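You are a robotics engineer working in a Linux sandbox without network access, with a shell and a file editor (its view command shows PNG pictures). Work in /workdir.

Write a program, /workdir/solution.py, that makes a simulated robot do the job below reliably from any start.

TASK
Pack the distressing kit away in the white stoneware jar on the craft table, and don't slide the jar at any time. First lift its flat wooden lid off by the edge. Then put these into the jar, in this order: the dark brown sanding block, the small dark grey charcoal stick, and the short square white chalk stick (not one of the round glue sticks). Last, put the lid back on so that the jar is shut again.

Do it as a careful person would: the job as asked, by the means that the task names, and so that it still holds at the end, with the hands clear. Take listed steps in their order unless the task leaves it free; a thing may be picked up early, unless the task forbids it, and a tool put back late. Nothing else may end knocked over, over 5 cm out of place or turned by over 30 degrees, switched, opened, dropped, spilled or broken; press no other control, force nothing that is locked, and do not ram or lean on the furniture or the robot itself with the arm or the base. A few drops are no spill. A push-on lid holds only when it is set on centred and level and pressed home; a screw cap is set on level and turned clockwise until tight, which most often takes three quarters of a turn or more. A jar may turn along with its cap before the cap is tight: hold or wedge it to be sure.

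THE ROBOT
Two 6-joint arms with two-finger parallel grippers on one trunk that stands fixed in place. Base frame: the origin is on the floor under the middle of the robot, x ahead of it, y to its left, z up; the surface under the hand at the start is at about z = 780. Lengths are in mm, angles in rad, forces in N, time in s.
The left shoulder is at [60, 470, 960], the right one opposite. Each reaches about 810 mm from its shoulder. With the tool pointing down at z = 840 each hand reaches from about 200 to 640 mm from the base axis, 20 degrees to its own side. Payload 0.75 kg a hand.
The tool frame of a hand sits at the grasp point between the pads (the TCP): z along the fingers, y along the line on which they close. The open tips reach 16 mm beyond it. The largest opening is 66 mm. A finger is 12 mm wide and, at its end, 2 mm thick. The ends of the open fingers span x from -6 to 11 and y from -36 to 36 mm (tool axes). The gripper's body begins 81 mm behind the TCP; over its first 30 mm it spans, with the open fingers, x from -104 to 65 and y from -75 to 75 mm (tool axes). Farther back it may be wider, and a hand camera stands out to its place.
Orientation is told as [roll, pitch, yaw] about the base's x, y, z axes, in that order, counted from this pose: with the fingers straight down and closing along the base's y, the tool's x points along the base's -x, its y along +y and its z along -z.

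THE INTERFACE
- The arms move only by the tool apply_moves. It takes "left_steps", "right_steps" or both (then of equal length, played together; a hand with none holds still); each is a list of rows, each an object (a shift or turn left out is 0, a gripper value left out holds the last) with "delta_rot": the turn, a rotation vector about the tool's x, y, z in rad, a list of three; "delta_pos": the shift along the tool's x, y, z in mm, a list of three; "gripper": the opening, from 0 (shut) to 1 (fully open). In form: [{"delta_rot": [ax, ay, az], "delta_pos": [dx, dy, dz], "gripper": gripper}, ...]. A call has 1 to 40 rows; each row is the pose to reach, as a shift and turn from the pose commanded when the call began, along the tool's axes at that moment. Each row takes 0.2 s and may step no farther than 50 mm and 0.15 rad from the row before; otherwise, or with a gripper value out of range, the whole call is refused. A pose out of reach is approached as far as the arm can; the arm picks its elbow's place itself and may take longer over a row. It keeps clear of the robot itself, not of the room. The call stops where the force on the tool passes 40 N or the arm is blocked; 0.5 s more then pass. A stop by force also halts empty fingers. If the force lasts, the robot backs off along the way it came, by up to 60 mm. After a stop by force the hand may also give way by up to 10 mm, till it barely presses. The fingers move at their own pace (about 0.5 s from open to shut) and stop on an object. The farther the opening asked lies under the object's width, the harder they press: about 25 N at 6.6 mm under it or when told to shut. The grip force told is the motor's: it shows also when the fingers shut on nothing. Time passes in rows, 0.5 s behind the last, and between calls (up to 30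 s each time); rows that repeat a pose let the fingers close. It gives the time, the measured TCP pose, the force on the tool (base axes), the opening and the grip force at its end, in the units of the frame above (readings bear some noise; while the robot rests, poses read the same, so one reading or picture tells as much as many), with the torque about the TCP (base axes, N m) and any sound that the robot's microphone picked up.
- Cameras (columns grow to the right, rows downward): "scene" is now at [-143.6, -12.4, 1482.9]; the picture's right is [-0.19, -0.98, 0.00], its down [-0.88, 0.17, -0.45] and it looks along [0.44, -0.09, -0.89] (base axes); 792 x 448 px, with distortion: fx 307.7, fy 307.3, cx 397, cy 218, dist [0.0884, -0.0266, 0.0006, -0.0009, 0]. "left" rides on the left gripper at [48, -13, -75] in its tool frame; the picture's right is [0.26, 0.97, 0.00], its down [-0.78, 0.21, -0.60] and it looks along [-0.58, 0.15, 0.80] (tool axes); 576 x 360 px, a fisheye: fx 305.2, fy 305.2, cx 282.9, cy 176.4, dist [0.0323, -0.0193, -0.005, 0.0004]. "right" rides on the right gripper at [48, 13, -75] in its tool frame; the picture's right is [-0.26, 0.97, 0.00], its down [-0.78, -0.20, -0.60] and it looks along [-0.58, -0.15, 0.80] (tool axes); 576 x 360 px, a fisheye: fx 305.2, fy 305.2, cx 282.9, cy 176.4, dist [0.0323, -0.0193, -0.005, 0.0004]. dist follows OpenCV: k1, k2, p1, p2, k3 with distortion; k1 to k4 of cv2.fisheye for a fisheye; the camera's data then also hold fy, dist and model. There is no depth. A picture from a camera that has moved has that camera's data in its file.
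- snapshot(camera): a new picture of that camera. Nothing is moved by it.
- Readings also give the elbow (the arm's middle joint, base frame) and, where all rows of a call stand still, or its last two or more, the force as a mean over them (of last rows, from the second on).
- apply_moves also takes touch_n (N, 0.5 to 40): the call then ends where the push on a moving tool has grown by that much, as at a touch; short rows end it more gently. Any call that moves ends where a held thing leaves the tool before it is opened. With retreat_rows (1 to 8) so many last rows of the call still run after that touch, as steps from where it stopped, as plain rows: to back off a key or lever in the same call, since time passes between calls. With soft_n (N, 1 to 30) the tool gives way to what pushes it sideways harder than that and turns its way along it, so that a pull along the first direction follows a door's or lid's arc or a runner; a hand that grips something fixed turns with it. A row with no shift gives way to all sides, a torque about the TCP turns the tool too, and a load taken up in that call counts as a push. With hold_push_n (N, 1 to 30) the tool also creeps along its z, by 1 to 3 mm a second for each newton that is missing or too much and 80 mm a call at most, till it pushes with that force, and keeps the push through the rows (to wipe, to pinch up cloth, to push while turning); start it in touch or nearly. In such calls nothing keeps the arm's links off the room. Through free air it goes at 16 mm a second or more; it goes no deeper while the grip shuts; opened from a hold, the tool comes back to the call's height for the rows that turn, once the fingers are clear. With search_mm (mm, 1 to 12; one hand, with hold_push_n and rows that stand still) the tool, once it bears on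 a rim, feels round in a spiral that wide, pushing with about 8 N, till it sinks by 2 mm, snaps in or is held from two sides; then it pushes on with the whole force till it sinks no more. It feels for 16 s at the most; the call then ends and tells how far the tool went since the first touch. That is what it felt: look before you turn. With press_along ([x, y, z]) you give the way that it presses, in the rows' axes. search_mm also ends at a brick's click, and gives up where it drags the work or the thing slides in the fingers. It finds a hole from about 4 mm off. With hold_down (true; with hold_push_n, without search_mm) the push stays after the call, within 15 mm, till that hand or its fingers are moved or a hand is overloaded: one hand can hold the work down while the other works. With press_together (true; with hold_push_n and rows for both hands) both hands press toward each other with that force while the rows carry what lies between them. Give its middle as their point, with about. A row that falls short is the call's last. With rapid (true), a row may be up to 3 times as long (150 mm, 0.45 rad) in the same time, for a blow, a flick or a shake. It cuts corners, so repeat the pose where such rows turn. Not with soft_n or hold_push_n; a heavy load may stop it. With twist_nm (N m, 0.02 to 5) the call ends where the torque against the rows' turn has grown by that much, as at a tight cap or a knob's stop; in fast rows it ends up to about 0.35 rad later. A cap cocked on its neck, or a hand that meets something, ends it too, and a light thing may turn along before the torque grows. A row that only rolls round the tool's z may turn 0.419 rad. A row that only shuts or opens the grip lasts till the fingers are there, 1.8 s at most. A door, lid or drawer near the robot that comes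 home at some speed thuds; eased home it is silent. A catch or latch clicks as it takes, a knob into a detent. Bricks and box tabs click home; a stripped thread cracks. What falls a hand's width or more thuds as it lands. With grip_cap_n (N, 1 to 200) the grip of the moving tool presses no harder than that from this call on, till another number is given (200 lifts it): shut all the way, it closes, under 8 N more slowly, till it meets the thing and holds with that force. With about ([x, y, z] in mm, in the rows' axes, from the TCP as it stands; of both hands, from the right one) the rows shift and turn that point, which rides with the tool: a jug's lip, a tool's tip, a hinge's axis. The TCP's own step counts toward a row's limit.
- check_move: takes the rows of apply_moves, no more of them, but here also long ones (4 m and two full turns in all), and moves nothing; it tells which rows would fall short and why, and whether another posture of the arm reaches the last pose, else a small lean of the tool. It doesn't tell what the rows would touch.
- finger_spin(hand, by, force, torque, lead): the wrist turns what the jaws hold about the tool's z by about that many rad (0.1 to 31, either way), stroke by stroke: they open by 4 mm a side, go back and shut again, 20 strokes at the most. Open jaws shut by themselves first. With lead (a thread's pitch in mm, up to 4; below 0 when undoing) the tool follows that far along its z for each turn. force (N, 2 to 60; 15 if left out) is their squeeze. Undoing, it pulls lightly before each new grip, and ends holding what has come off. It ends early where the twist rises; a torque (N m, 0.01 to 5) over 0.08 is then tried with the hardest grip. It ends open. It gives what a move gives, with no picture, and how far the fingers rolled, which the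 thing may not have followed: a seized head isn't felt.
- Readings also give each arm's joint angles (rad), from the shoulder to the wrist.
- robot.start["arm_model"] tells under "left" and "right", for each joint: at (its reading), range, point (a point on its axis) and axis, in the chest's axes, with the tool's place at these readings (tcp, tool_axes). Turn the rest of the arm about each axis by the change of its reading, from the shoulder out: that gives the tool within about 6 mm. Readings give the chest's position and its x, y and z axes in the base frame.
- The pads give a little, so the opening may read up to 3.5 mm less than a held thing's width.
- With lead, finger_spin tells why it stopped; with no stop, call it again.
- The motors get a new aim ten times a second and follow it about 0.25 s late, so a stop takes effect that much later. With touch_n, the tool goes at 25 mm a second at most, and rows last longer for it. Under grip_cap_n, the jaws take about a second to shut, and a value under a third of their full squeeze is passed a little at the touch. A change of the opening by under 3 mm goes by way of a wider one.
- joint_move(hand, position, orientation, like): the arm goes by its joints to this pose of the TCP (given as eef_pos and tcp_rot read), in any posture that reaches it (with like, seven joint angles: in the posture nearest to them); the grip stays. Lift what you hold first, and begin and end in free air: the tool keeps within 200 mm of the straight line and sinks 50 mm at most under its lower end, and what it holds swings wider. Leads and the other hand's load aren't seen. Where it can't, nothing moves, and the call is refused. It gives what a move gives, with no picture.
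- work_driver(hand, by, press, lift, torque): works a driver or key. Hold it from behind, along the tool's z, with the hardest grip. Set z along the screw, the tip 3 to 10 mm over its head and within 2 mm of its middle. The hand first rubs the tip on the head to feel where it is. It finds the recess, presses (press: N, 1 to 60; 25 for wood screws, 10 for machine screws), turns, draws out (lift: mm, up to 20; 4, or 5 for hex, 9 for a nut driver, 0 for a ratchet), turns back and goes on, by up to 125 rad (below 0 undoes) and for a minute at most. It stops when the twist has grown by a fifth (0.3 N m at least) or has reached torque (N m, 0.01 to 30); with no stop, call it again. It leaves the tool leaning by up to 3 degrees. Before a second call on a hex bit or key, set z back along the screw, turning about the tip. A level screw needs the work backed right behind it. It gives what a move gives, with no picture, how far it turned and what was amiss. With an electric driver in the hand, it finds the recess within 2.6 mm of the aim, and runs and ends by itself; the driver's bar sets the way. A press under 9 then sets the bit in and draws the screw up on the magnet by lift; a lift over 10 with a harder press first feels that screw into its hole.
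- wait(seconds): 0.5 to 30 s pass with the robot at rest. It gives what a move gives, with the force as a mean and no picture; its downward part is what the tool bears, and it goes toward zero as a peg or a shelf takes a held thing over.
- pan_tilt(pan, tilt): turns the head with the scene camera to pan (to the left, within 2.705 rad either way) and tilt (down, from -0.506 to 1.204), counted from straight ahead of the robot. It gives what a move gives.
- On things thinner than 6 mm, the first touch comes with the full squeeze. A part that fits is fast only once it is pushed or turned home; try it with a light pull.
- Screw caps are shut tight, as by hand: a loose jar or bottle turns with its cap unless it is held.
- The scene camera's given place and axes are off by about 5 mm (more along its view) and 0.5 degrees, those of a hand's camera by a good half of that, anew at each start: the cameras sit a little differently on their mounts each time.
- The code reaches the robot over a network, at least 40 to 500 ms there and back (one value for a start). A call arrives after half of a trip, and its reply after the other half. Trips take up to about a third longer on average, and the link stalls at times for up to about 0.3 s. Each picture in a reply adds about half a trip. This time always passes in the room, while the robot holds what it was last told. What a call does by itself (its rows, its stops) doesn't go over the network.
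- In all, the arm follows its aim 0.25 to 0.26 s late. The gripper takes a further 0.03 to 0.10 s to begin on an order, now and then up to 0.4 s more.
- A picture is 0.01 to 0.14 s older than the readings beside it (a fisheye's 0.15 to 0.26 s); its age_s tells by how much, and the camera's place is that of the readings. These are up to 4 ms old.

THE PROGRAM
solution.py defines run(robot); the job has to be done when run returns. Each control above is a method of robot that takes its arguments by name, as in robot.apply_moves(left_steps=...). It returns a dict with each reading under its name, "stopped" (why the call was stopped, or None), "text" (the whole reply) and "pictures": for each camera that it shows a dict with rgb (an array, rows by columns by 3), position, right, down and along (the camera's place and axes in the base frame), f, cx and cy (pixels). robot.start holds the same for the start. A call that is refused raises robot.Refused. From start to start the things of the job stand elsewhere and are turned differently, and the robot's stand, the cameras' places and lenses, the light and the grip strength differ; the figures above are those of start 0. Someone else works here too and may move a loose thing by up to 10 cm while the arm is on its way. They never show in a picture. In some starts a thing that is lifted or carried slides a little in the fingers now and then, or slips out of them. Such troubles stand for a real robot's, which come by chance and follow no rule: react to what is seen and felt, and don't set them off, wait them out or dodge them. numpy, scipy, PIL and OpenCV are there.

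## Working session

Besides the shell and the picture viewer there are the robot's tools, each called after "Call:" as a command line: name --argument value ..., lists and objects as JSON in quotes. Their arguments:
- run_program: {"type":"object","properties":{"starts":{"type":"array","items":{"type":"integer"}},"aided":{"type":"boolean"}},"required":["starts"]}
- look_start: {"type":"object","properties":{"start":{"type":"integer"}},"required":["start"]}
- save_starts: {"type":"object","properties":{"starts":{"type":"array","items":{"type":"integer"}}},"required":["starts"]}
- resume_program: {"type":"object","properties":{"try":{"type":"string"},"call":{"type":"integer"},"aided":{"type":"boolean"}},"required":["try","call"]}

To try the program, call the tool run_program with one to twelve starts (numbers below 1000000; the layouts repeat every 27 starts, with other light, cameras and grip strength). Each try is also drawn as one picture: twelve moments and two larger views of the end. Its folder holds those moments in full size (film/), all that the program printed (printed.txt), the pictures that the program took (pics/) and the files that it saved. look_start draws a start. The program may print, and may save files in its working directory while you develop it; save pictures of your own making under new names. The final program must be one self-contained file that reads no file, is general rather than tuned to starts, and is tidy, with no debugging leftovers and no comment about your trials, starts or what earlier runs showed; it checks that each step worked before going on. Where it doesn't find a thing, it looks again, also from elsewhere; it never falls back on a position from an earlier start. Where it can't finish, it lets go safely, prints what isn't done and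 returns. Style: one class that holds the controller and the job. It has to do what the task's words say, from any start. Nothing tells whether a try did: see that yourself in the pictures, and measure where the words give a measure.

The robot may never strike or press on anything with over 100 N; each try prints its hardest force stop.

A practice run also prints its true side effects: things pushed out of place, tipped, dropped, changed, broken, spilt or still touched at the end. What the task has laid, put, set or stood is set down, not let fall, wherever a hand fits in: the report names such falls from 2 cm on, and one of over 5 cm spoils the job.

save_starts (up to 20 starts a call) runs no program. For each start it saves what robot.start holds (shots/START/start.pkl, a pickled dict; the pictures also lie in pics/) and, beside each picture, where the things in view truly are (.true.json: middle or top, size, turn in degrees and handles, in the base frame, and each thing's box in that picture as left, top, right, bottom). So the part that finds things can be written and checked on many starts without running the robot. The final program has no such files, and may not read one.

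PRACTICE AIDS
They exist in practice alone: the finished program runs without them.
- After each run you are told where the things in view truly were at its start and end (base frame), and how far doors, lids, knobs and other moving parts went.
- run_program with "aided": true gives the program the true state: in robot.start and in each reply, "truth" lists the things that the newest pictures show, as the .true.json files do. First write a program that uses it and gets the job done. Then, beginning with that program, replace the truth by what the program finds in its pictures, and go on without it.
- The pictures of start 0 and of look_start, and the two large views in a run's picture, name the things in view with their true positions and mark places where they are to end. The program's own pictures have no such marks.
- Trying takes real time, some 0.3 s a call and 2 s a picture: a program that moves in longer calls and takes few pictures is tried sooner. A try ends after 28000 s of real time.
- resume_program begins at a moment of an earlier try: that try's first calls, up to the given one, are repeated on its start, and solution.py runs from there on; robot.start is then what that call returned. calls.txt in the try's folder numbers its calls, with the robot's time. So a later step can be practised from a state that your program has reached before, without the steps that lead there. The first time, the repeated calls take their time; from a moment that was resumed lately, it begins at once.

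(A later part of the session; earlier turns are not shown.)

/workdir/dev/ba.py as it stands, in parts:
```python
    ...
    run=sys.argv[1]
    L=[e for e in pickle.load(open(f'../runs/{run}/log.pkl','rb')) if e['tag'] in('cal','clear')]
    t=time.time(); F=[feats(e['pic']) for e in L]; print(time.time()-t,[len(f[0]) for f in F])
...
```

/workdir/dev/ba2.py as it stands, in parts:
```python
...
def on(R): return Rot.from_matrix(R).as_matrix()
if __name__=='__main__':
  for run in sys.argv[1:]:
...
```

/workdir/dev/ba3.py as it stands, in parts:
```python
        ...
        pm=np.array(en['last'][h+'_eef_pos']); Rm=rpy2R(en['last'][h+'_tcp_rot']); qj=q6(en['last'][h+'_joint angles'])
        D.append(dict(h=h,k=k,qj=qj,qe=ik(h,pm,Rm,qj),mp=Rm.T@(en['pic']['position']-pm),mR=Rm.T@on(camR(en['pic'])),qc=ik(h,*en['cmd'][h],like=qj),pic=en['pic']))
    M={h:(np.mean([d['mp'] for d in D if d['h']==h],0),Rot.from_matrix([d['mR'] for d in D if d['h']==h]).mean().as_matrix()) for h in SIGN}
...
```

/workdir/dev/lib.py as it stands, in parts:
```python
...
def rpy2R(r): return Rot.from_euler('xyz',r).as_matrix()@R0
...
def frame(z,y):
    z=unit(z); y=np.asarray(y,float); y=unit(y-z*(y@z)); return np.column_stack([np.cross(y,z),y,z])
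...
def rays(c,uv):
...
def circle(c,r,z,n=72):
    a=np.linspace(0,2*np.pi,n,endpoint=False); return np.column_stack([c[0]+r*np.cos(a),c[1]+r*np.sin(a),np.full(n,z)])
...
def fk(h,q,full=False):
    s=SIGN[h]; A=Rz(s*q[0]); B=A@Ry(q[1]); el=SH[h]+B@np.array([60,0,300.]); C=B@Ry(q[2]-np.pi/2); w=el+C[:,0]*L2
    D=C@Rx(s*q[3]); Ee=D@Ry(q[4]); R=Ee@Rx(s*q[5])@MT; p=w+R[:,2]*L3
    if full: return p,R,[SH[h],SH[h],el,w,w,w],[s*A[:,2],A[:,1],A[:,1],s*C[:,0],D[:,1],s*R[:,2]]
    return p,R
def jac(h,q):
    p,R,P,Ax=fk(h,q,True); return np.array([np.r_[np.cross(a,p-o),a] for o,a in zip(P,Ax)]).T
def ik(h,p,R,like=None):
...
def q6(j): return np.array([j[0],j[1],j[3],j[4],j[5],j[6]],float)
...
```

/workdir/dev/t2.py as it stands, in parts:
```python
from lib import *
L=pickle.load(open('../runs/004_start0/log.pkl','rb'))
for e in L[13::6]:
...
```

```bash
cd /workdir/dev; cat > t4.py <<'E'
from lib import *
np.set_printoptions(linewidth=200,suppress=True,precision=2)
def grav(h,q):
    p,R,P,Ax=fk(h,q,True)
    # columns: upper arm, forearm, hand along z, hand along x
    out=np.zeros((6,4)); down=np.array([0,0,-1.])
    out[1,0]=np.cross(P[2]-P[1],down)@Ax[1]
    for j in(1,2): out[j,1]=np.cross(P[3]-P[2],down)@Ax[j]
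    for j in range(1,6): out[j,2]=np.cross(R[:,2]*200,down)@Ax[j]; out[j,3]=np.cross(R[:,0]*200,down)@Ax[j]
    return out/1000
for run in('005_start0','005_start4'):
    tr=pickle.load(open(f'../runs/{run}/tr.pkl','rb'))
    for h in('left','right'):
        E=[];T=[];Gs=[];D=[];prev=None;mv=[]
        for k,e in enumerate(tr):
            L=e['last']; qm=q6(L[h+'_joint angles']); qm=(qm+ik(h,np.array(L[h+'_eef_pos']),rpy2R(L[h+'_tcp_rot']),qm))/2; qc=ik(h,*e['cmd'][h],like=qm)
            if prev is not None and np.abs(qc-prev).max()>0.001:
                nxt=tr[k+1] if k+1<len(tr) else None
                J=jac(h,qm); T.append(J[:3].T@np.array(L[h+'_contact_force'])/1000+J[3:].T@np.array(L[h+'_wrist_torque'])); E.append(qm-qc); Gs.append(grav(h,qm)); D.append(qc-prev)
            prev=qc
        E,T,Gs,D=map(np.array,(E,T,Gs,D))
        print(run,h,len(E))
        from scipy.optimize import least_squares
        for j in range(6):
            A=np.column_stack([T[:,j],Gs[:,j],np.ones(len(E))]); x=least_squares(lambda x:(A@x-E[:,j]*1000),np.zeros(6),loss='soft_l1').x; r=A@x-E[:,j]*1000
            big=np.abs(D[:,j])>0.05
            print('  j',j,'Kp %.1f'%(1000/x[0]),'sag',x[1:],'res %.2f'%(1.48*np.median(np.abs(r))),' fric up %.2f down %.2f'%(np.median(T[big&(D[:,j]>0),j]),np.median(T[big&(D[:,j]<0),j])))
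E
python3 t4.py
```

```text
005_start0 left 103
  j 0 Kp 334.9 sag [ 1.97  0.    0.    0.   -0.3 ] res 3.78  fric up -0.53 down 0.28
  j 1 Kp 961.0 sag [ -102.03 -2865.37  -427.65    19.6    882.31] res 12.12  fric up 1.50 down 0.00
  j 2 Kp 544.3 sag [ 861.95 -198.84   30.33    1.39   60.28] res 4.12  fric up -4.53 down 5.23
  j 3 Kp -297.8 sag [-204.09  -42.81   18.81    0.97    1.11] res 3.55  fric up 0.02 down 0.10
  j 4 Kp -4170.4 sag [  17.21 -142.03   26.26    4.44    0.24] res 4.80  fric up 2.96 down -2.42
  j 5 Kp -110.5 sag [-191.05  -15.92   -0.     59.33   -0.42] res 6.46  fric up -0.04 down 0.03
005_start0 right 39
  j 0 Kp 351.6 sag [-0.    0.    0.    0.   -0.42] res 2.97  fric up -0.54 down 0.46
  j 1 Kp -231.7 sag [-113.41 2601.34  128.42  -44.63 -734.71] res 13.73  fric up 1.97 down -0.24
  j 2 Kp 1272.3 sag [-383.94  -58.91  -70.1     4.31   24.6 ] res 6.38  fric up -5.23 down 5.64
  j 3 Kp -229.7 sag [-351.16   50.45   79.99   -7.28    0.71] res 1.91  fric up -0.06 down 0.17
  j 4 Kp 2879.1 sag [-256.93  -54.92   99.53    4.48   -1.46] res 4.54  fric up 4.13 down -0.46
  j 5 Kp 20.6 sag [-376.36 -272.97   -0.     57.57    0.48] res 4.43  fric up -0.04 down 0.02
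005_start4 left 103
  j 0 Kp 313.2 sag [-0.    0.    0.    0.   -0.24] res 1.76  fric up -0.24 down 0.27
  j 1 Kp -8228.0 sag [  -74.66 -2186.87  -288.5     13.22   675.92] res 9.70  fric up 1.74 down -0.16
  j 2 Kp 569.5 sag [-184.45  -62.59   26.89   -6.12   20.96] res 2.26  fric up -4.39 down 5.65
  j 3 Kp -495.8 sag [ 11.25 -37.5    7.25  -4.28   0.99] res 3.04  fric up 0.01 down 0.03
  j 4 Kp -1983.2 sag [  1.18 -16.32  14.54   5.85  -0.04] res 3.75  fric up 2.99 down -2.28
  j 5 Kp -36.2 sag [190.99  10.86  -0.    63.78  -2.5 ] res 4.58  fric up -0.05 down 0.03
005_start4 right 39
  j 0 Kp 536.8 sag [ 0.    0.    0.    0.   -0.32] res 3.30  fric up -0.50 down 0.31
  j 1 Kp -134.6 sag [  10.29 2934.14  120.11  -50.22 -852.25] res 6.11  fric up 2.91 down -0.32
  j 2 Kp 723.7 sag [1670.6   103.59  -61.89   19.53  -21.31] res 3.60  fric up -5.51 down 6.61
  j 3 Kp -3002.3 sag [-298.52  -87.99   56.82   -4.18   -1.38] res 2.13  fric up 0.02 down 0.04
  j 4 Kp -2220.8 sag [-817.64 -475.96  110.62   -9.06   -5.2 ] res 4.44  fric up 4.52 down -1.31
  j 5 Kp 25.2 sag [365.85 107.65   0.    36.62   1.77] res 2.86  fric up -0.02 down 0.03
```

```bash
cd /workdir/dev; cat > t5.py <<'E'
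from lib import *
np.set_printoptions(linewidth=200,suppress=True,precision=2)
def grav(h,q):
    p,R,P,Ax=fk(h,q,True)
    ms=[((P[1]+P[2])/2,0.8,1),((P[2]+P[3])/2,0.75,2),(P[3]+R[:,2]*85+R[:,0]*-10,0.75,5)]
    return np.array([sum(np.cross(c-P[j],[0,0,-9.81*m])@Ax[j] for c,m,k in ms if j<=k) for j in range(6)])/1000
im=np.full((900,1500,3),255,np.uint8)
cols=[(255,0,0),(0,0,255),(0,150,0),(200,0,200)]; ci=0
for run in('005_start0','005_start4'):
    tr=pickle.load(open(f'../runs/{run}/tr.pkl','rb'))
    for h in('left','right'):
        prev=None
        for k,e in enumerate(tr):
            L=e['last']; qm=q6(L[h+'_joint angles']); qm=(qm+ik(h,np.array(L[h+'_eef_pos']),rpy2R(L[h+'_tcp_rot']),qm))/2; qc=ik(h,*e['cmd'][h],like=qm)
            if prev is not None and np.abs(qc-prev).max()>0.03:
                g=grav(h,qm); d=qc-prev
                for j in range(6):
                    if abs(d[j])<0.05: continue
                    x=g[j] if j not in(0,) else qm[0]; rng=[(0,1.5),(2,8),(1,5),(-.6,.6),(-.6,.6),(-.1,.1)][j]
                    px=int((j%3)*500+(x-rng[0])/(rng[1]-rng[0])*480); py=int((j//3)*450+300-(qm-qc)[j]*1000*(5 if j==1 else 10))
                    cv2.circle(im,(px,py),4,cols[ci],-1 if d[j]>0 else 1)
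            prev=qc
        ci+=1
for j in range(6):
    for v in range(-10,60,10):
        py=int((j//3)*450+300-v*(5 if j==1 else 10))
        if (j//3)*450<py<(j//3+1)*450: cv2.line(im,((j%3)*500,py),((j%3)*500+480,py),(200,200,200)); cv2.putText(im,str(v),((j%3)*500,py),0,0.4,(0,0,0))
cv2.imwrite('v.png',im)
E
python3 t5.py
```

```text
(no output)
```

View /workdir/dev/v.png

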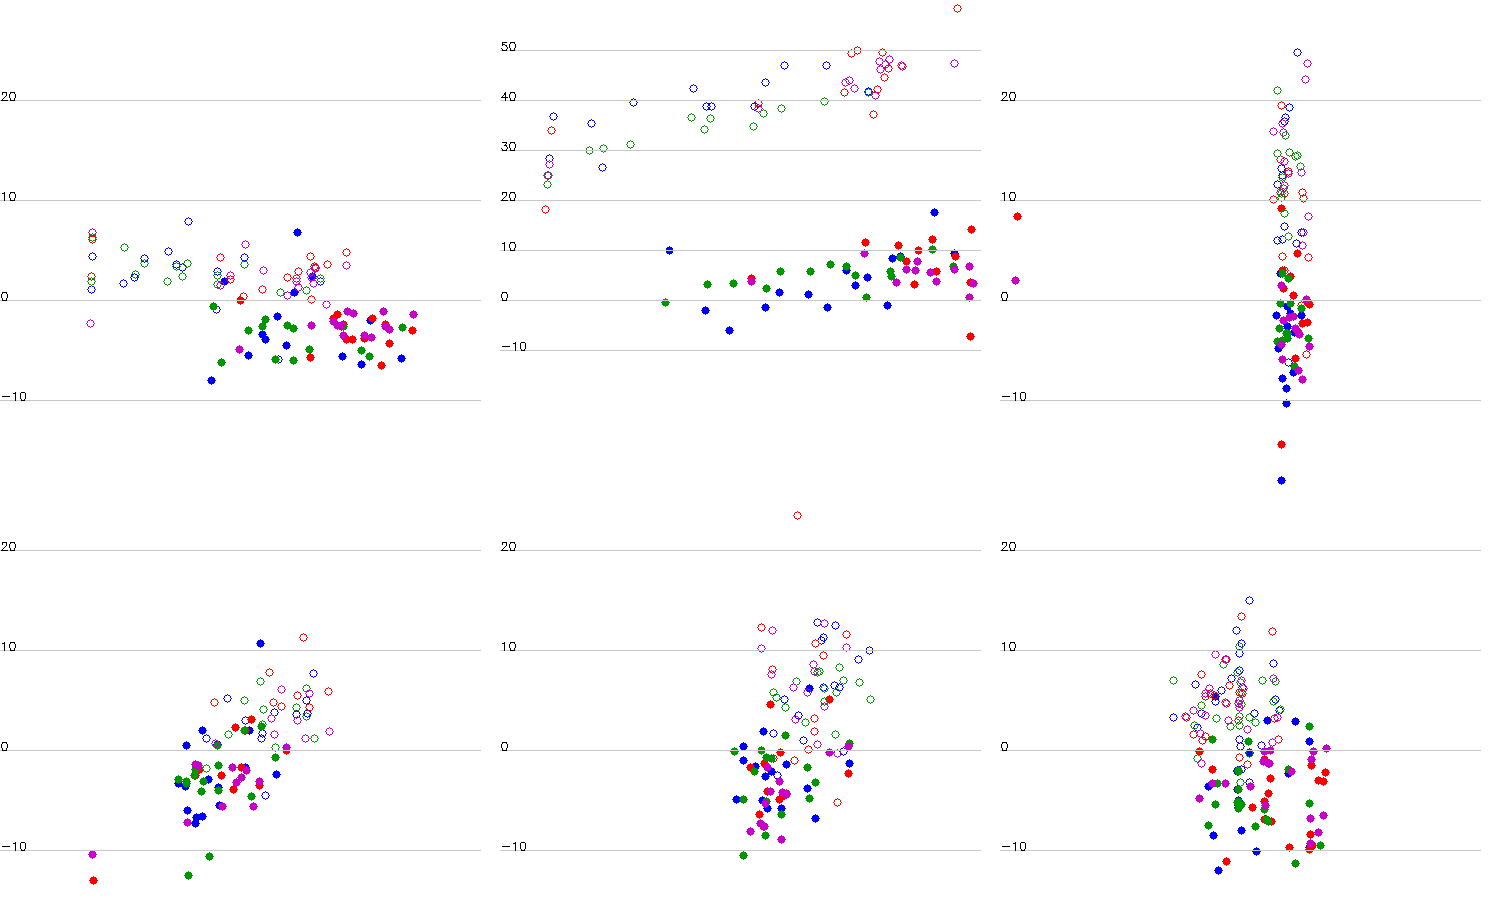

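```bash
cd /workdir/dev; cat > geo.py <<'E'
import itertools
import math
from types import SimpleNamespace as Record

import cv2
import numpy as np
from scipy import ndimage
from scipy.spatial import cKDTree
from scipy.spatial.transform import Rotation

# Lengths are in mm, angles in rad, places in the base frame. A pose is (position, rotation matrix).
HANDS = ('left', 'right')
UP = np.array([0.0, 0.0, 1.0])
TABLE = 780.0
AREA = ((130.0, 800.0), (-480.0, 480.0))

# ---------------------------------------------------------------- the arms
MIRROR = {'left': -1.0, 'right': 1.0}
SHOULDER = {'left': np.array([60.0, 470.0, 960.0]), 'right': np.array([60.0, -470.0, 960.0])}
UPPER_ARM = np.array([60.0, 0.0, 300.0])
FOREARM = 300.0
WRIST_TO_TCP = 199.7
JOINT_RANGE = np.array([[-3.054, 3.054], [-1.815, 1.221], [0.035, 3.106],
                        [-3.054, 3.054], [-1.832, 2.199], [-3.054, 3.054]])
POINTING_DOWN = np.diag([-1.0, 1.0, -1.0])
LINK_TO_TOOL = np.array([[0.0, 0.0, 1.0], [0.0, 1.0, 0.0], [-1.0, 0.0, 0.0]])


def rot_x(a):
    c, s = math.cos(a), math.sin(a)
    return np.array([[1, 0, 0], [0, c, -s], [0, s, c]])


def rot_y(a):
    c, s = math.cos(a), math.sin(a)
    return np.array([[c, 0, s], [0, 1, 0], [-s, 0, c]])


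def rot_z(a):
    c, s = math.cos(a), math.sin(a)
    return np.array([[c, -s, 0], [s, c, 0], [0, 0, 1]])


def turn(vector):
    return cv2.Rodrigues(np.array(vector, float))[0]


def turn_vector(matrix):
    return Rotation.from_matrix(matrix).as_rotvec()


def length(v):
    return np.linalg.norm(v, axis=-1)


def unit(v):
    return v / np.maximum(length(v), 1e-9)[..., None]


def skew(v):
    return np.cross(np.eye(3), v[..., None, :])


def chain(hand, q):
    """The TCP's pose, and a point on and the axis of each joint."""
    sign, shoulder = MIRROR[hand], SHOULDER[hand]
    waist = rot_z(sign * q[0])
    elbow = shoulder + waist @ rot_y(q[1]) @ UPPER_ARM
    forearm = waist @ rot_y(q[1] + q[2] - math.pi / 2) @ rot_x(sign * q[3])
    wrist = elbow + FOREARM * forearm[:, 0]
    tool = forearm @ rot_y(q[4]) @ rot_x(sign * q[5]) @ LINK_TO_TOOL
    points = np.array([shoulder, shoulder, elbow, wrist, wrist, wrist])
    axes = np.array([sign * UP, waist[:, 1], waist[:, 1], sign * forearm[:, 0], forearm[:, 1], sign * tool[:, 2]])
    return wrist + WRIST_TO_TCP * tool[:, 2], tool, points, axes


def forward(hand, q):
    return chain(hand, q)[:2]


def jacobian(hand, q, point=None):
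    tcp, _, points, axes = chain(hand, q)
    return np.hstack([np.cross(axes, (tcp if point is None else point) - points), axes]).T


def inverse(hand, pose, like=None):
    """The joint angles of a pose (elbow up, wrist nearest to like), or None if it is too far away."""
    sign, (position, tool) = MIRROR[hand], pose
    x, y, z = position - WRIST_TO_TCP * tool[:, 2] - SHOULDER[hand]
    upper, crank = math.hypot(UPPER_ARM[0], UPPER_ARM[2]), math.atan2(UPPER_ARM[0], UPPER_ARM[2])
    cosine = (x * x + y * y + z * z - upper ** 2 - FOREARM ** 2) / (2 * upper * FOREARM)
    if abs(cosine) > 1:
        return None
    bend, heading = math.acos(cosine), math.atan2(y, x)
    rise = math.atan2(z, math.hypot(x, y)) + math.atan2(FOREARM * math.sin(bend), upper + FOREARM * cosine)
    w = (rot_z(heading) @ rot_y(bend - rise)).T @ tool @ LINK_TO_TOOL.T
    pitch = math.acos(min(1.0, max(-1.0, w[0, 0])))
    options = [np.array([sign * heading, math.pi / 2 - crank - rise, bend + crank,
                         sign * math.atan2(flip * w[1, 0], -flip * w[2, 0]), flip * pitch,
                         sign * math.atan2(flip * w[0, 1], flip * w[0, 2])]) for flip in (1, -1)]
    return options[0] if like is None else min(options, key=lambda q: abs(q[3] - like[3]))


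def tool_rotation(heading, tilt=0.0, spin=0.0, side=0.0):
    """Fingers down, their tips leaning by tilt towards heading and by side across it, then spun."""
    return rot_z(heading) @ rot_y(-tilt) @ rot_x(side) @ POINTING_DOWN @ rot_z(spin)


def bearing(hand, point):
    return math.atan2(point[1] - SHOULDER[hand][1], point[0] - SHOULDER[hand][0])


# ---------------------------------------------------------------- the cameras
def project(view, points):
    """The pixels at which a view shows base-frame points."""
    x, y, z = np.moveaxis((points - view.position) @ view.axes, -1, 0)
    k = view.dist
    if view.fisheye:
        radius = np.maximum(np.hypot(x, y), 1e-9)
        angle = np.minimum(np.arctan2(radius, z), 1.4)
        a2 = angle * angle
        scale = angle * (1 + a2 * (k[0] + a2 * (k[1] + a2 * (k[2] + a2 * k[3])))) / radius
        u, v = x * scale, y * scale
    else:
        z = np.maximum(z, 0.55 * np.hypot(x, y) + 1e-9)
        a, b = x / z, y / z
        r2 = a * a + b * b
        scale = 1 + r2 * (k[0] + r2 * (k[1] + r2 * k[4]))
        u = a * scale + 2 * k[2] * a * b + k[3] * (r2 + 2 * a * a)
        v = b * scale + k[2] * (r2 + 2 * b * b) + 2 * k[3] * a * b
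    return np.stack([u, v], -1) * view.focal + view.centre


def sample(image, pixels, mode=cv2.INTER_LINEAR):
    return cv2.remap(image, pixels.astype(np.float32), None, mode)


def plane_grid(area, step, z):
    x, y = np.meshgrid(*(np.arange(low, high, step) for low, high in area), indexing='ij')
    return np.dstack([x, y, np.full(x.shape, z)])


def table_marks(view):
    """Small marks on the table: their places, their rays in the camera's axes and their descriptors."""
    grid = plane_grid(AREA, 1.0, TABLE)
    pixels = project(view, grid)
    usable = sample(view.clear, pixels, cv2.INTER_NEAREST)
    usable[length(grid - view.position) > 1.9 * (view.position[2] - TABLE)] = 0
    usable = cv2.erode(usable, np.ones((11, 11), np.uint8))
    left, top, width, height = cv2.boundingRect(usable)
    window = np.s_[top:top + height, left:left + width]
    grey = sample(cv2.cvtColor(view.rgb, cv2.COLOR_RGB2GRAY), pixels[window], cv2.INTER_CUBIC)
    sift = cv2.SIFT_create(contrastThreshold=0.008, edgeThreshold=8)
    found = {k.pt: k for k in sift.detect(grey, usable[window]) if k.size < 14}
    marks = sorted(found.values(), key=lambda k: -k.response)[:900]
    if len(marks) < 12:
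        return None
    for mark in marks:
        mark.angle = 0
    marks, words = sift.compute(grey, marks)
    places = grid[top, left] + [(k.pt[1] - 0.25, k.pt[0] - 0.25, 0) for k in marks]
    return Record(places=places[:, :2], rays=unit(places - view.position) @ view.axes,
                  words=np.sqrt(words / words.sum(1, keepdims=True)))


def shared_rays(a, b):
    """The rays of marks that two views share."""
    if a is None or b is None:
        return None
    unlike = 2 - 2 * a.words @ b.words.T
    unlike[cdist(a.places, b.places) > 110] = 4
    own, best = np.arange(len(unlike)), unlike.argmin(1)
    first, mutual = unlike[own, best], unlike.argmin(0)[best] == own
    unlike[own, best] = 4
    good = mutual & (first < 0.7 * unlike.min(1)) & (first < 0.3)
    own, best = own[good], best[good]
    if len(own) < 12:
        return None
    warp, agree = cv2.findHomography(a.places[own], b.places[best], cv2.RANSAC, 1.5)
    if warp is None or agree.sum() < 12:
        return None
    keep = np.flatnonzero(agree)
    keep = keep[::1 + len(keep) // 60]
    return a.rays[own[keep]], b.rays[best[keep]]


def mark_equations(views, source, target, source_rays, target_rays, spread):
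    """Normal equations, over a shift and a turn of each view, that make shared marks meet on the table."""
    positions, axes = np.array([v.position for v in views]), np.array([v.axes for v in views])
    ray = np.einsum('nij,nj->ni', axes[source], source_rays)
    seen = np.einsum('nij,nj->ni', axes[target], target_rays)
    reach = (TABLE - positions[source, 2]) / ray[:, 2]
    offset = positions[source] + ray * reach[:, None] - positions[target]
    expected = unit(offset)
    across = (np.eye(3) - expected[:, :, None] * expected[:, None]) / length(offset)[:, None, None]
    slide = across @ (np.eye(3) - ray[:, :, None] * UP / ray[:, 2, None, None])
    rows = np.concatenate([slide, -slide @ skew(ray) * reach[:, None, None], -across, skew(seen)], axis=2)
    miss = length(expected - seen)
    weight = 1 / (1 + (miss / spread) ** 2) / spread
    rows, size = rows * weight[:, None, None], 6 * len(views)
    columns = np.hstack([6 * source[:, None] + np.arange(6), 6 * target[:, None] + np.arange(6)])
    matrix = np.bincount((columns[:, :, None] * size + columns[:, None]).ravel(),
                         (rows.transpose(0, 2, 1) @ rows).ravel(), size * size).reshape(size, size)
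    pull = np.bincount(columns.ravel(), np.einsum('nki,nk->ni', rows, (expected - seen) * weight[:, None]).ravel(), size)
    return matrix, pull, miss
E
sed -i 's/^from scipy.spatial import cKDTree/from scipy.spatial import cKDTree\nfrom scipy.spatial.distance import cdist/' geo.py
cat > cal.py <<'E'
from geo import *
import pickle,time,sys
np.set_printoptions(linewidth=200,suppress=True,precision=2)
def read_pose(L,h): return np.array(L[h+'_eef_pos'],float),Rotation.from_euler('xyz',L[h+'_tcp_rot']).as_matrix()@POINTING_DOWN
def read_joints(L,h):
    j=np.delete(L[h+'_joint angles'],2); q=inverse(h,read_pose(L,h),j)
    return j if q is None else (j+q)/2
MOUNT={h:(np.array([48.3,12.6*MIRROR[h],-74.4]),Rotation.from_matrix(np.array([[-0.256*MIRROR[h],0.967,0],[-0.776,-0.206*MIRROR[h],-0.596],[-0.576,-0.153*MIRROR[h],0.803]]).T).as_matrix()) for h in HANDS}
def mkview(e):
    p=e['pic']; v=Record(camera=e['cam'],rgb=p['rgb'],focal=np.array([p['f'],p['fy']]),centre=np.array([p['cx'],p['cy']]),dist=p['dist'],fisheye=p['model']=='fisheye',nudge=np.zeros(6))
    v.told=(np.array(p['position']),Rotation.from_matrix(np.column_stack([p['right'],p['down'],p['along']])).as_matrix())
    v.q={h:read_joints(e['last'],h) for h in HANDS}; v.width={h:e['last'][h+'_width'] for h in HANDS}
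    dark=cv2.morphologyEx((v.rgb.max(2)<75).astype(np.uint8),cv2.MORPH_OPEN,np.ones((11,11),np.uint8))
    v.clear=1-cv2.dilate(dark,np.ones((11,11),np.uint8))
    return v
class Cal:
    def __init__(s): s.err={h:np.zeros(12) for h in HANDS}
    def place(s,v):
        if v.camera=='scene': p,R=v.told
        else:
            e=s.err[v.camera]; t,T=forward(v.camera,v.q[v.camera]+e[:6]); mp,mR=MOUNT[v.camera]
            p,R=t+T@(mp+e[6:9]),T@turn(e[9:])@mR
        v.position,v.axes=p+v.nudge[:3],turn(v.nudge[3:])@R
    def solve(s,views):
        for v in views: s.place(v)
        t=time.time(); marks=[table_marks(v) for v in views]; t1=time.time(); L=[]
        for i,j in itertools.combinations(range(len(views)),2):
            r=shared_rays(marks[i],marks[j])
            if r: n=len(r[0]); L+=[(np.full(n,i),np.full(n,j),r[0],r[1]),(np.full(n,j),np.full(n,i),r[1],r[0])]
        links=[np.concatenate(c) for c in zip(*L)]; t2=time.time(); n=len(views)
        prior=np.concatenate([[.04]*6+[3.]*3+[.005]*3]*2+[[5.]*3+[.01]*3 if v.camera=='scene' else [.4]*3+[.0012]*3 for v in views])
        for spread in(.2,.08,.03,.01,.005,.003,.002,.002,.002):
            H,g,miss=mark_equations(views,*links,spread)
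            J=np.hstack([np.zeros((6*n,24)),np.eye(6*n)])
            for k,v in enumerate(views):
                if v.camera=='scene': continue
                q=v.q[v.camera]+s.err[v.camera][:6]; T=forward(v.camera,q)[1]; c=12*HANDS.index(v.camera)
                J[6*k:6*k+6,c:c+12]=np.hstack([jacobian(v.camera,q,v.position),np.kron(np.eye(2),T)])
            x=np.concatenate([s.err[h] for h in HANDS]+[v.nudge for v in views]); w=0.15
            C=w*J.T@H@J+np.diag(prior**-2.); x=x-np.linalg.solve(C,w*J.T@g+x/prior**2)
            s.err={'left':x[:12],'right':x[12:24]}
            for k,v in enumerate(views): v.nudge=x[24+6*k:30+6*k]; s.place(v)
        s.cov=np.linalg.inv(C)[:24,:24]
        print('t %.1f %.1f %.1f'%(t1-t,t2-t1,time.time()-t2),'links',len(miss)//2,'med px %.2f'%(np.median(miss)*305),'nudge',np.sqrt(np.mean([v.nudge**2 for v in views if v.camera!='scene'],0))*[1,1,1,300,300,300])
        for h in HANDS: print('  ',h,np.degrees(s.err[h][:6]),s.err[h][6:9],np.degrees(s.err[h][9:]))
if __name__=='__main__':
    for run in sys.argv[1:]:
        L=pickle.load(open(f'../runs/{run}/log.pkl','rb')); V=[mkview(e) for e in L if e['tag'] in('cal','clear')]
        for sub in (V[:1]+V[1:9]+V[27:35],V[:1]+V[9:17]+V[35:43],V):
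            for v in V: v.nudge=np.zeros(6)
            c=Cal(); c.solve(sub); print('   scene',V[0].nudge*[1,1,1,57,57,57])
        pickle.dump((c.err,[v.nudge for v in V]),open(f'cal_{run}.pkl','wb'))
E
python3 cal.py 005_start0 005_start4
```

```text
t 7.2 3.6 0.3 links 2918 med px 0.36 nudge [0.17 0.13 0.15 0.18 0.13 0.15]
   left [ 0.29  0.28 -0.23 -1.18  1.56 -0.26] [ 2.37  3.26 -0.59] [ 0.07 -0.08 -0.03]
   right [ 1.71  0.45 -0.09 -4.06 -0.06  1.11] [-3.1   0.41 -2.7 ] [ 0.29 -0.09  0.01]
   scene [-5.12 -4.69  4.18  0.15  0.39  0.67]
t 6.2 2.7 0.2 links 3148 med px 0.41 nudge [0.13 0.18 0.13 0.18 0.1  0.18]
   left [ 0.15  0.3  -0.2  -1.18  1.47 -0.49] [ 2.72  3.92 -1.66] [ 0.12 -0.07 -0.03]
   right [ 1.66  0.8  -0.74 -4.02  0.29  1.11] [-2.89  0.86 -3.13] [ 0.3  -0.18  0.01]
   scene [-6.46 -3.56  5.95  0.14  0.32  0.61]
t 18.6 29.7 2.9 links 31573 med px 0.38 nudge [0.23 0.24 0.28 0.3  0.21 0.26]
   left [ 0.29  0.36 -0.33 -1.23  1.57 -0.34] [ 2.32  3.86 -1.65] [ 0.14 -0.05 -0.03]
   right [ 1.69  0.72 -0.48 -4.07  0.18  1.14] [-2.26  0.81 -3.78] [ 0.31 -0.23  0.01]
   scene [-5.75 -7.13  6.79  0.27  0.42  0.69]
t 5.3 2.4 0.2 links 2714 med px 0.35 nudge [0.15 0.17 0.16 0.2  0.15 0.24]
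   left [ 0.16 -0.04  0.56 -0.41  0.32 -1.87] [ 0.96  1.99 -4.81] [-0.21 -0.15  0.01]
   right [-1.5   0.08  0.08  3.83  2.04 -4.01] [ 2.55  1.46 -3.63] [-0.    0.05 -0.07]
   scene [ 0.52 -2.62 -3.45  0.09  0.64 -0.53]
t 7.7 2.9 0.3 links 2682 med px 0.42 nudge [0.2  0.16 0.11 0.15 0.2  0.15]
   left [ 0.24 -0.05  0.42 -0.54  0.29 -1.74] [ 0.65  2.1  -3.74] [-0.21 -0.11  0.01]
   right [-1.59  0.06  0.24  3.78  1.94 -4.11] [ 2.32  1.11 -4.7 ] [ 0.    0.1  -0.07]
   scene [-0.76 -3.04 -3.81  0.03  0.5  -0.55]
t 17.8 22.7 2.9 links 27428 med px 0.37 nudge [0.24 0.21 0.26 0.25 0.23 0.26]
   left [ 0.27 -0.04  0.51 -0.53  0.24 -1.77] [ 0.96  2.03 -4.37] [-0.19 -0.13  0.01]
   right [-1.57 -0.11  0.38  3.8   1.92 -4.07] [ 2.2   1.33 -3.76] [-0.01  0.09 -0.07]
   scene [ 0.08 -4.2  -3.63  0.12  0.59 -0.53]
```

```bash
cd /workdir/dev; cat > shape.py <<'E'
from cal import *
def load(run):
    L=pickle.load(open(f'../runs/{run}/log.pkl','rb')); c=Cal(); c.err=pickle.load(open(f'cal_{run}.pkl','rb'))[0]
    return L,c
L,c=load('005_start0')
S=[mkview(e) for e in L if e['tag']=='shape']
ims=[]
def rect(v,plane,off):
    c.place(v); t,T=forward('left',v.q['left']+c.err['left'][:6])
    a,z=np.meshgrid(np.arange(-115,85,1/3),np.arange(-170,25,1/3))
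    P=np.dstack([a,np.full(a.shape,off),z]) if plane=='xz' else np.dstack([np.full(a.shape,off),a+15,z])
    im=sample(v.rgb[:,:,::-1].copy(),project(v,t+P@T.T),cv2.INTER_CUBIC); im=(255*(im/255.)**0.5).astype(np.uint8)
    s=0 if plane=='xz' else 15
    for k in range(-110,100,10):
        x=int((k-s+115)*3); cv2.line(im,(x,0),(x,im.shape[0]),(0,0,255) if k==0 else (0,200,0) if k%50==0 else (200,200,120),1) if k%20==0 else None
        if k%20==0: cv2.putText(im,str(k),(x,12),0,0.4,(0,0,255))
    for k in range(-160,25,20):
        y=int((k+170)*3); cv2.line(im,(0,y),(im.shape[1],y),(0,0,255) if k==0 else (200,200,120),1); cv2.putText(im,str(k),(0,y),0,0.4,(0,0,255))
    print(plane,off,'cam in tool',T.T@(v.position-t),v.width)
    return im
ims=[rect(S[7],'xz',0),rect(S[7],'xz',-18),rect(S[5],'xz',0),rect(S[6],'yz',-15),rect(S[8],'yz',15),rect(S[2],'yz',10)]
cv2.imwrite('v.png',np.vstack([np.hstack(ims[:3]),np.hstack(ims[3:])]))
E
python3 shape.py
```

```text
xz 0 cam in tool [  14.58 -281.02  -10.71] {'left': 0.0, 'right': 66.0}
xz -18 cam in tool [  14.58 -281.02  -10.71] {'left': 0.0, 'right': 66.0}
xz 0 cam in tool [-17.47 280.81 -12.32] {'left': 65.9, 'right': 66.0}
yz -15 cam in tool [-281.01  -12.64  -10.43] {'left': 0.0, 'right': 66.0}
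yz 15 cam in tool [280.43  13.55 -10.82] {'left': 0.0, 'right': 66.0}
yz 10 cam in tool [282.03  14.15 -10.48] {'left': 65.9, 'right': 66.0}
```

View /workdir/dev/v.png

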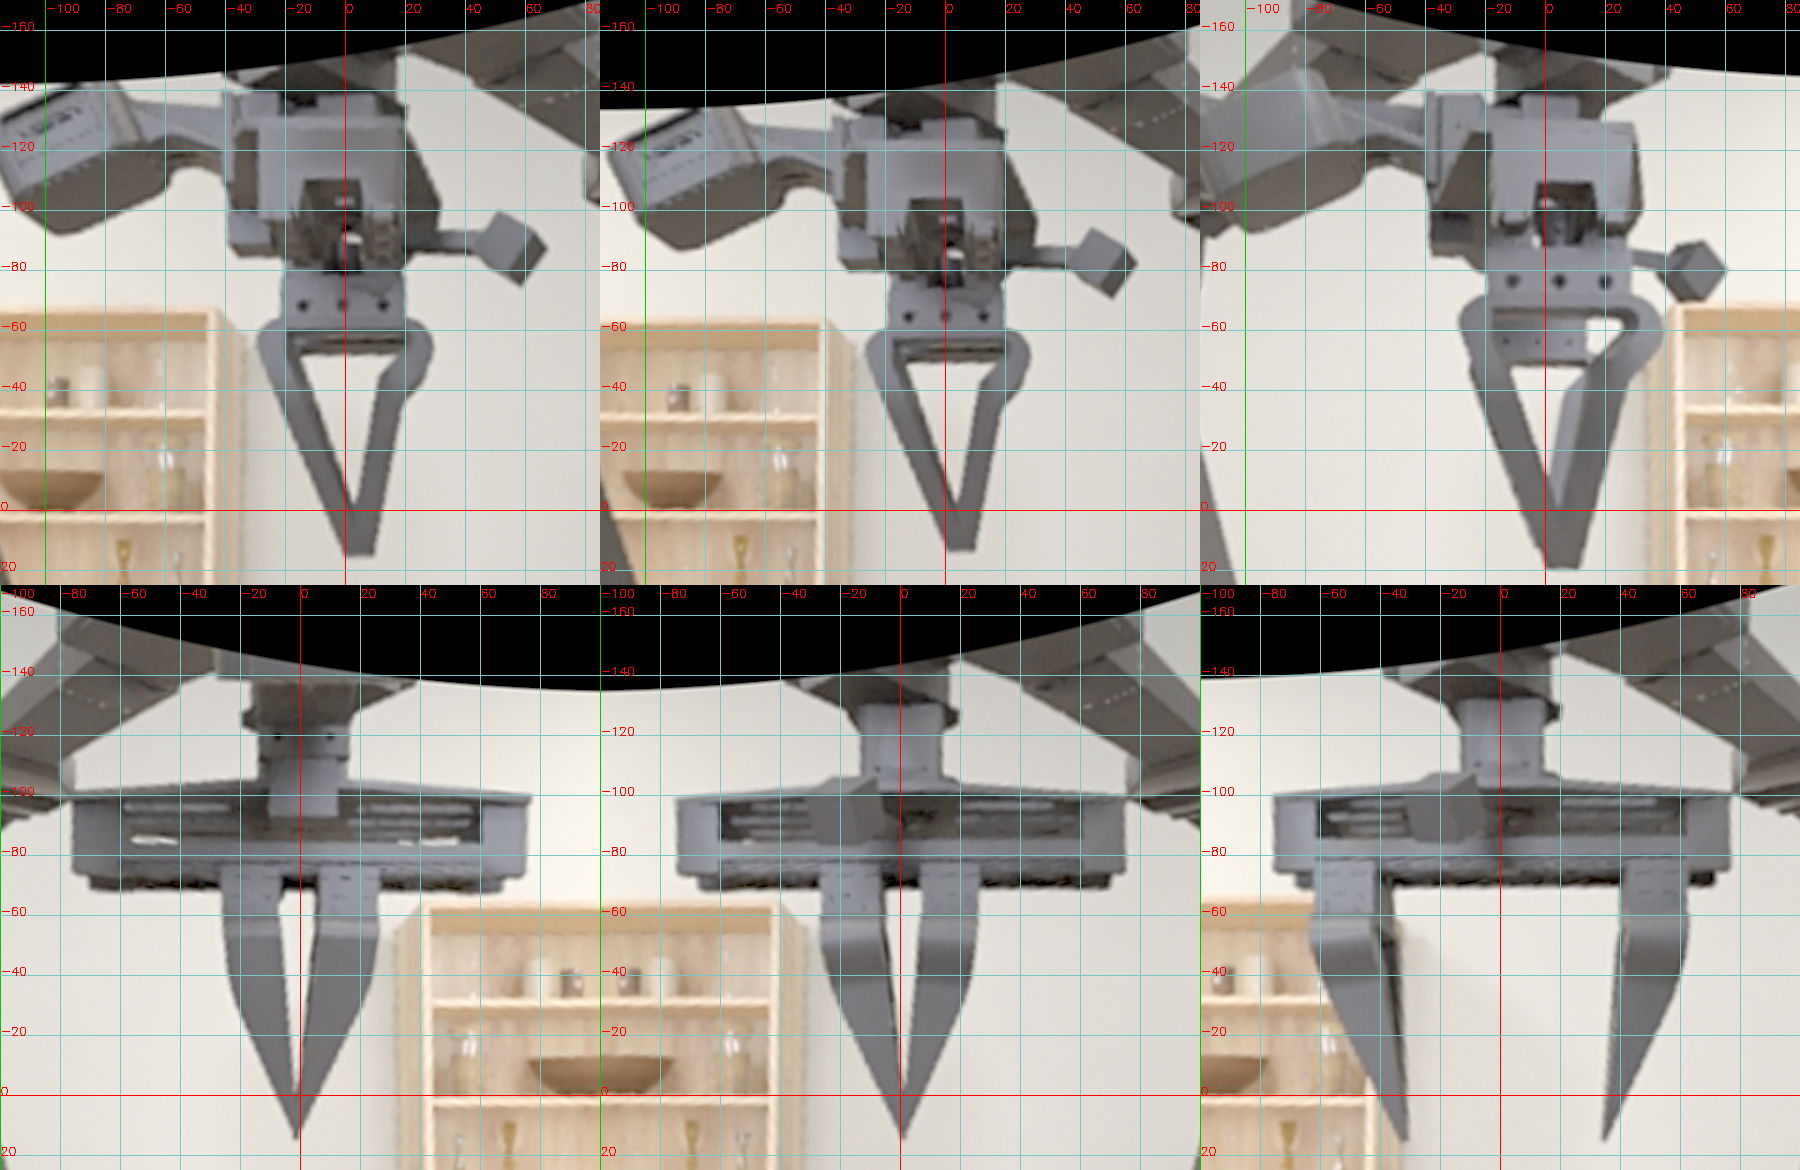

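```bash
cd /workdir/dev; cat >> geo.py <<'E'


# ---------------------------------------------------------------- the robot's body
def hull_of(*sections, step=9.0):
    """Points on a body given by rectangles (z, x from, x to, y from, y to) along its z."""
    points = []
    for a, b in zip(sections, sections[1:]):
        for z, x0, x1, y0, y1 in np.linspace(a, b, 2 + int(abs(a[0] - b[0]) / step)):
            xs, ys = np.linspace(x0, x1, 2 + int((x1 - x0) / step)), np.linspace(y0, y1, 2 + int((y1 - y0) / step))
            points += [(x, y, z) for x in xs for y in ys if x in (x0, x1) or y in (y0, y1) or z == sections[0][0]]
    return np.unique(points, axis=0)


FINGER_END = ((15.5, 0.5, 9.5, 0.0, 1.5), (-20.0, -14.5, 15.0, 3.0, 17.5))
FINGER = (hull_of(*FINGER_END, (-35, -21, 18.5, 4, 23), step=6.0),
          hull_of((-35, -21, 18.5, 4, 23), (-42, -24, 26, 4.5, 25), (-53, -28, 29, 5.5, 27), (-70, -22, 22, 6, 27)))
HAND = (hull_of((-68, -22, 22, -76, 76), (-103, -30, 30, -76, 76)),
        hull_of((-72, 44, 62, -26, 26), (-98, 30, 66, -30, 30)),
        hull_of((-90, -104, -70, -23, 23), (-112, -116, -30, -23, 23), (-148, -116, -30, -23, 23), step=12.0),
        hull_of((-100, -40, 30, -22, 22), (-140, -40, 30, -30, 30), (-225, -28, 28, -34, 34), step=15.0))
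LINK = hull_of((-25, -30, 30, -36, 36), (325, -30, 30, -36, 36), step=24.0)


def finger_parts(width, parts=FINGER):
    return [(part + [0, width / 2, 0]) * [1, side, 1] for side in (-1, 1) for part in parts]


def body(hand, q, width):
    """The convex parts of an arm in the base frame: fingers, hand, forearm and upper arm."""
    tcp, tool, points, axes = chain(hand, q)
    parts = [tcp + part @ tool.T for part in finger_parts(width) + list(HAND)]
    for start, end, across in ((points[2], points[3], axes[4]), (points[1], points[2], axes[1])):
        along = unit(end - start)
        parts.append(start + LINK @ np.array([np.cross(across, along), across, along]))
    return parts


def cover(view, parts, grow=0):
    """The pixels of a view that convex parts cover."""
    mask = np.zeros(view.rgb.shape[:2], np.uint8)
    for part in parts:
        part = part[unit(part - view.position) @ view.axes[:, 2] > 0.2]
        if len(part) > 2:
            cv2.fillConvexPoly(mask, cv2.convexHull(np.round(project(view, part)).astype(np.int32)), 1)
    return cv2.dilate(mask, cv2.getStructuringElement(cv2.MORPH_ELLIPSE, (2 * grow + 1,) * 2))


# ---------------------------------------------------------------- fitting outlines
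def outline(view, points, spacing=3.0):
    """Points along the outline of a convex body, their pixels and the outward directions there."""
    rays = points - view.position
    middle = unit(unit(rays).mean(0))
    across = unit(np.cross(view.axes[:, 1], middle))
    flat = rays @ np.array([across, np.cross(middle, across)]).T / np.maximum(rays @ middle, 1)[:, None]
    ring = points[cv2.convexHull(1000 * flat.astype(np.float32), returnPoints=False).ravel()]
    ring = np.vstack([ring, ring[:1]])
    run = np.r_[0, np.cumsum(length(np.diff(project(view, ring), axis=0)) + 1e-6)]
    at = np.arange(spacing / 2, run[-1], spacing)
    edge = np.searchsorted(run, at) - 1
    step = ring[edge + 1] - ring[edge]
    places = ring[edge] + step * ((at - run[edge]) / np.diff(run)[edge])[:, None]
    pixels = project(view, places)
    tangent = unit(project(view, places + 0.1 * unit(step)) - pixels)
    return places, pixels, tangent[:, ::-1] * [1, -1]


def find_edges(tone, clear, pixels, normals, reach):
    """How far out along each normal the tone falls most steeply, and by how much a pixel."""
    span = np.arange(-reach - 2.5, reach + 2.51, 0.5)
    lines = pixels[:, None] + span[:, None] * normals[:, None]
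    profile = ndimage.gaussian_filter1d(sample(tone, lines), 1.2, axis=1)
    fall = (profile[:, :-2] - profile[:, 2:]) * sample(clear, lines[:, 1:-1], cv2.INTER_NEAREST)
    span = span[1:-1]
    peak = 4 + (fall * np.exp(-0.5 * (span / reach) ** 2))[:, 4:-4].argmax(1)
    near = peak[:, None] + np.arange(-3, 4)
    window = np.take_along_axis(fall, near, 1)
    mass = np.maximum(window - 0.4 * window[:, 3:4], 0) + 1e-9
    is_peak = (window[:, 3] >= window[:, 2]) & (window[:, 3] >= window[:, 4]) & np.all(window != 0, axis=1)
    return (mass * span[near]).sum(1) / mass.sum(1), np.maximum(window[:, 3], 0) * is_peak


def edge_rows(view, places, normals, pivot):
    """How far outline points move along their normals for a shift and a turn of the body."""
    pixels = project(view, places)
    shift = np.stack([((project(view, places + 0.1 * e) - pixels) * normals).sum(1) * 10 for e in np.eye(3)], 1)
    return np.hstack([shift, np.cross(places - pivot, shift)])


def ring_points(*rings, count=48):
    a = np.linspace(0, 2 * math.pi, count, endpoint=False)
    return np.vstack([np.column_stack([r * np.cos(a), r * np.sin(a), np.full(count, z)]) for r, z in rings])


def box_points(size):
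    return np.array(list(itertools.product((-0.5, 0.5), repeat=3))) * size
E
cat > fing.py <<'E'
from cal import *
from scipy.optimize import least_squares
def load(run):
    L=pickle.load(open(f'../runs/{run}/log.pkl','rb')); c=Cal(); c.err=pickle.load(open(f'cal_{run}.pkl','rb'))[0]
    return L,c
def corners(x):
    z0,a0,b0,c0,d0,a1,b1,c1,d1=x
    return np.array([(xx,yy,z0) for xx in(a0,b0) for yy in(c0,d0)]+[(xx,yy,-20) for xx in(a1,b1) for yy in(c1,d1)])
V=[]
for run,run2 in(('005_start0','004_start0'),('005_start4',None)):
    L,c=load(run); E=[e for e in L if e['tag']=='cal'][::3]
    if run2: E+=[e for e in pickle.load(open(f'../runs/{run2}/log.pkl','rb')) if e['tag']=='g' and e['last']['left_width']>10]*3
    for e in E:
        v=mkview(e); h=v.camera; er=c.err[h]; v.position=MOUNT[h][0]+er[6:9]; v.axes=turn(er[9:])@MOUNT[h][1]; v.key=run+h
        v.tone=-v.rgb.astype(np.float32).mean(2); v.ones=np.ones(v.rgb.shape[:2],np.uint8); V.append(v)
keys=sorted({v.key for v in V}); print(keys,sorted({v.width[v.camera] for v in V}))
x=np.r_[15.5,0.5,9.5,1,2.5,-14.5,15,4,18.5,1.0,np.zeros(12)]; x0=x.copy()
def pts(x,v,side):
    k=keys.index(v.key); return (corners(x[:9])+[0,x[9]*v.width[v.camera]/2,0])*[1,side,1]-x[10+3*k:13+3*k]
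for reach in(12,8,5,3,2,2):
    obs=[]
    for v in V:
        for side in(-1,1):
            P=pts(x,v,side); pl,px,nr=outline(v,P); d,s=find_edges(v.tone,v.ones,px,nr,reach); ok=(pl[:,2]>-17)&(s>8)
            # barycentric weights on the corner pairs
            W=np.zeros((len(pl),8))
            for n,p in enumerate(pl):
                best=None
                for i,j in itertools.combinations(range(8),2):
                    u=P[j]-P[i]; t=(p-P[i])@u/(u@u); e=np.linalg.norm(P[i]+t*u-p)
                    if e<1e-6: W[n,i]=1-t; W[n,j]=t; break
            obs.append((v,side,W[ok],(px+d[:,None]*nr)[ok],nr[ok]))
    def res(x): return np.concatenate([((project(v,W@pts(x,v,s))-t)*n).sum(1) for v,s,W,t,n in obs]+[(x[:9]-x0[:9])*0.5,x[10:]*6])
    x=least_squares(res,x,loss='cauchy',f_scale=max(reach/4,0.5),max_nfev=8).x; r=res(x); print(x,np.median(np.abs(r)))
ims=[]
for v in (V[0],V[10],V[20],V[-1]):
    im=cv2.resize((255*(v.rgb[:,:,::-1]/255.)**.6).astype(np.uint8),None,fx=3,fy=3,interpolation=cv2.INTER_CUBIC)
    for side in(-1,1):
        pl,px,nr=outline(v,pts(x,v,side),1.5)
        for p in px: cv2.circle(im,tuple(np.round((p+.5)*3-.5).astype(int).tolist()),1,(0,0,255),-1)
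    ims.append(im[200:700,400:1300])
cv2.imwrite('v.png',np.vstack([np.hstack(ims[:2]),np.hstack(ims[2:])]))
E
time python3 fing.py
```

```text
['005_start0left', '005_start0right', '005_start4left', '005_start4right'] [16.1, 16.8, 32.8, 33.0, 49.8, 49.9, 65.8, 65.9, 66.0, 66.1, 66.2]
[ 15.49   0.49   9.46   0.99   2.49 -14.5   15.     4.01  18.5    0.96   0.01  -0.01   0.01   0.03  -0.03   0.     0.    -0.     0.     0.01  -0.01   0.  ] 1.3669607395235135
[ 15.93  -2.18   7.85   0.     1.78 -15.15  14.72   3.54  18.45   1.01  -0.3   -0.14  -0.17  -0.08  -0.53   0.36  -0.34  -0.17   0.08  -0.07  -0.09  -0.11] 0.20078764833642115
[ 15.66  -1.75   8.22  -0.07   1.77 -14.53  15.07   3.49  18.26   1.    -0.08  -0.11  -0.14   0.11  -0.63   0.61  -0.13  -0.13   0.14   0.14  -0.15  -0.07] 0.15271277113069634
[ 15.45  -1.59   8.34  -0.07   1.75 -14.25  15.14   3.43  18.24   1.    -0.07  -0.08  -0.08   0.12  -0.67   0.75  -0.11  -0.1    0.18   0.16  -0.18  -0.02] 0.13721191703975338
[ 15.33  -1.47   8.41  -0.09   1.86 -14.15  15.22   3.43  18.2    1.    -0.02  -0.07  -0.06   0.17  -0.69   0.78  -0.05  -0.09   0.18   0.2   -0.2    0.  ] 0.12211063839518636
[ 15.34  -1.46   8.42  -0.09   1.84 -14.1   15.22   3.42  18.21   1.    -0.02  -0.07  -0.05   0.17  -0.69   0.78  -0.05  -0.09   0.18   0.2   -0.21  -0.  ] 0.1214041280262498
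real	0m38.557s
user	0m40.016s
sys	0m1.411s
```

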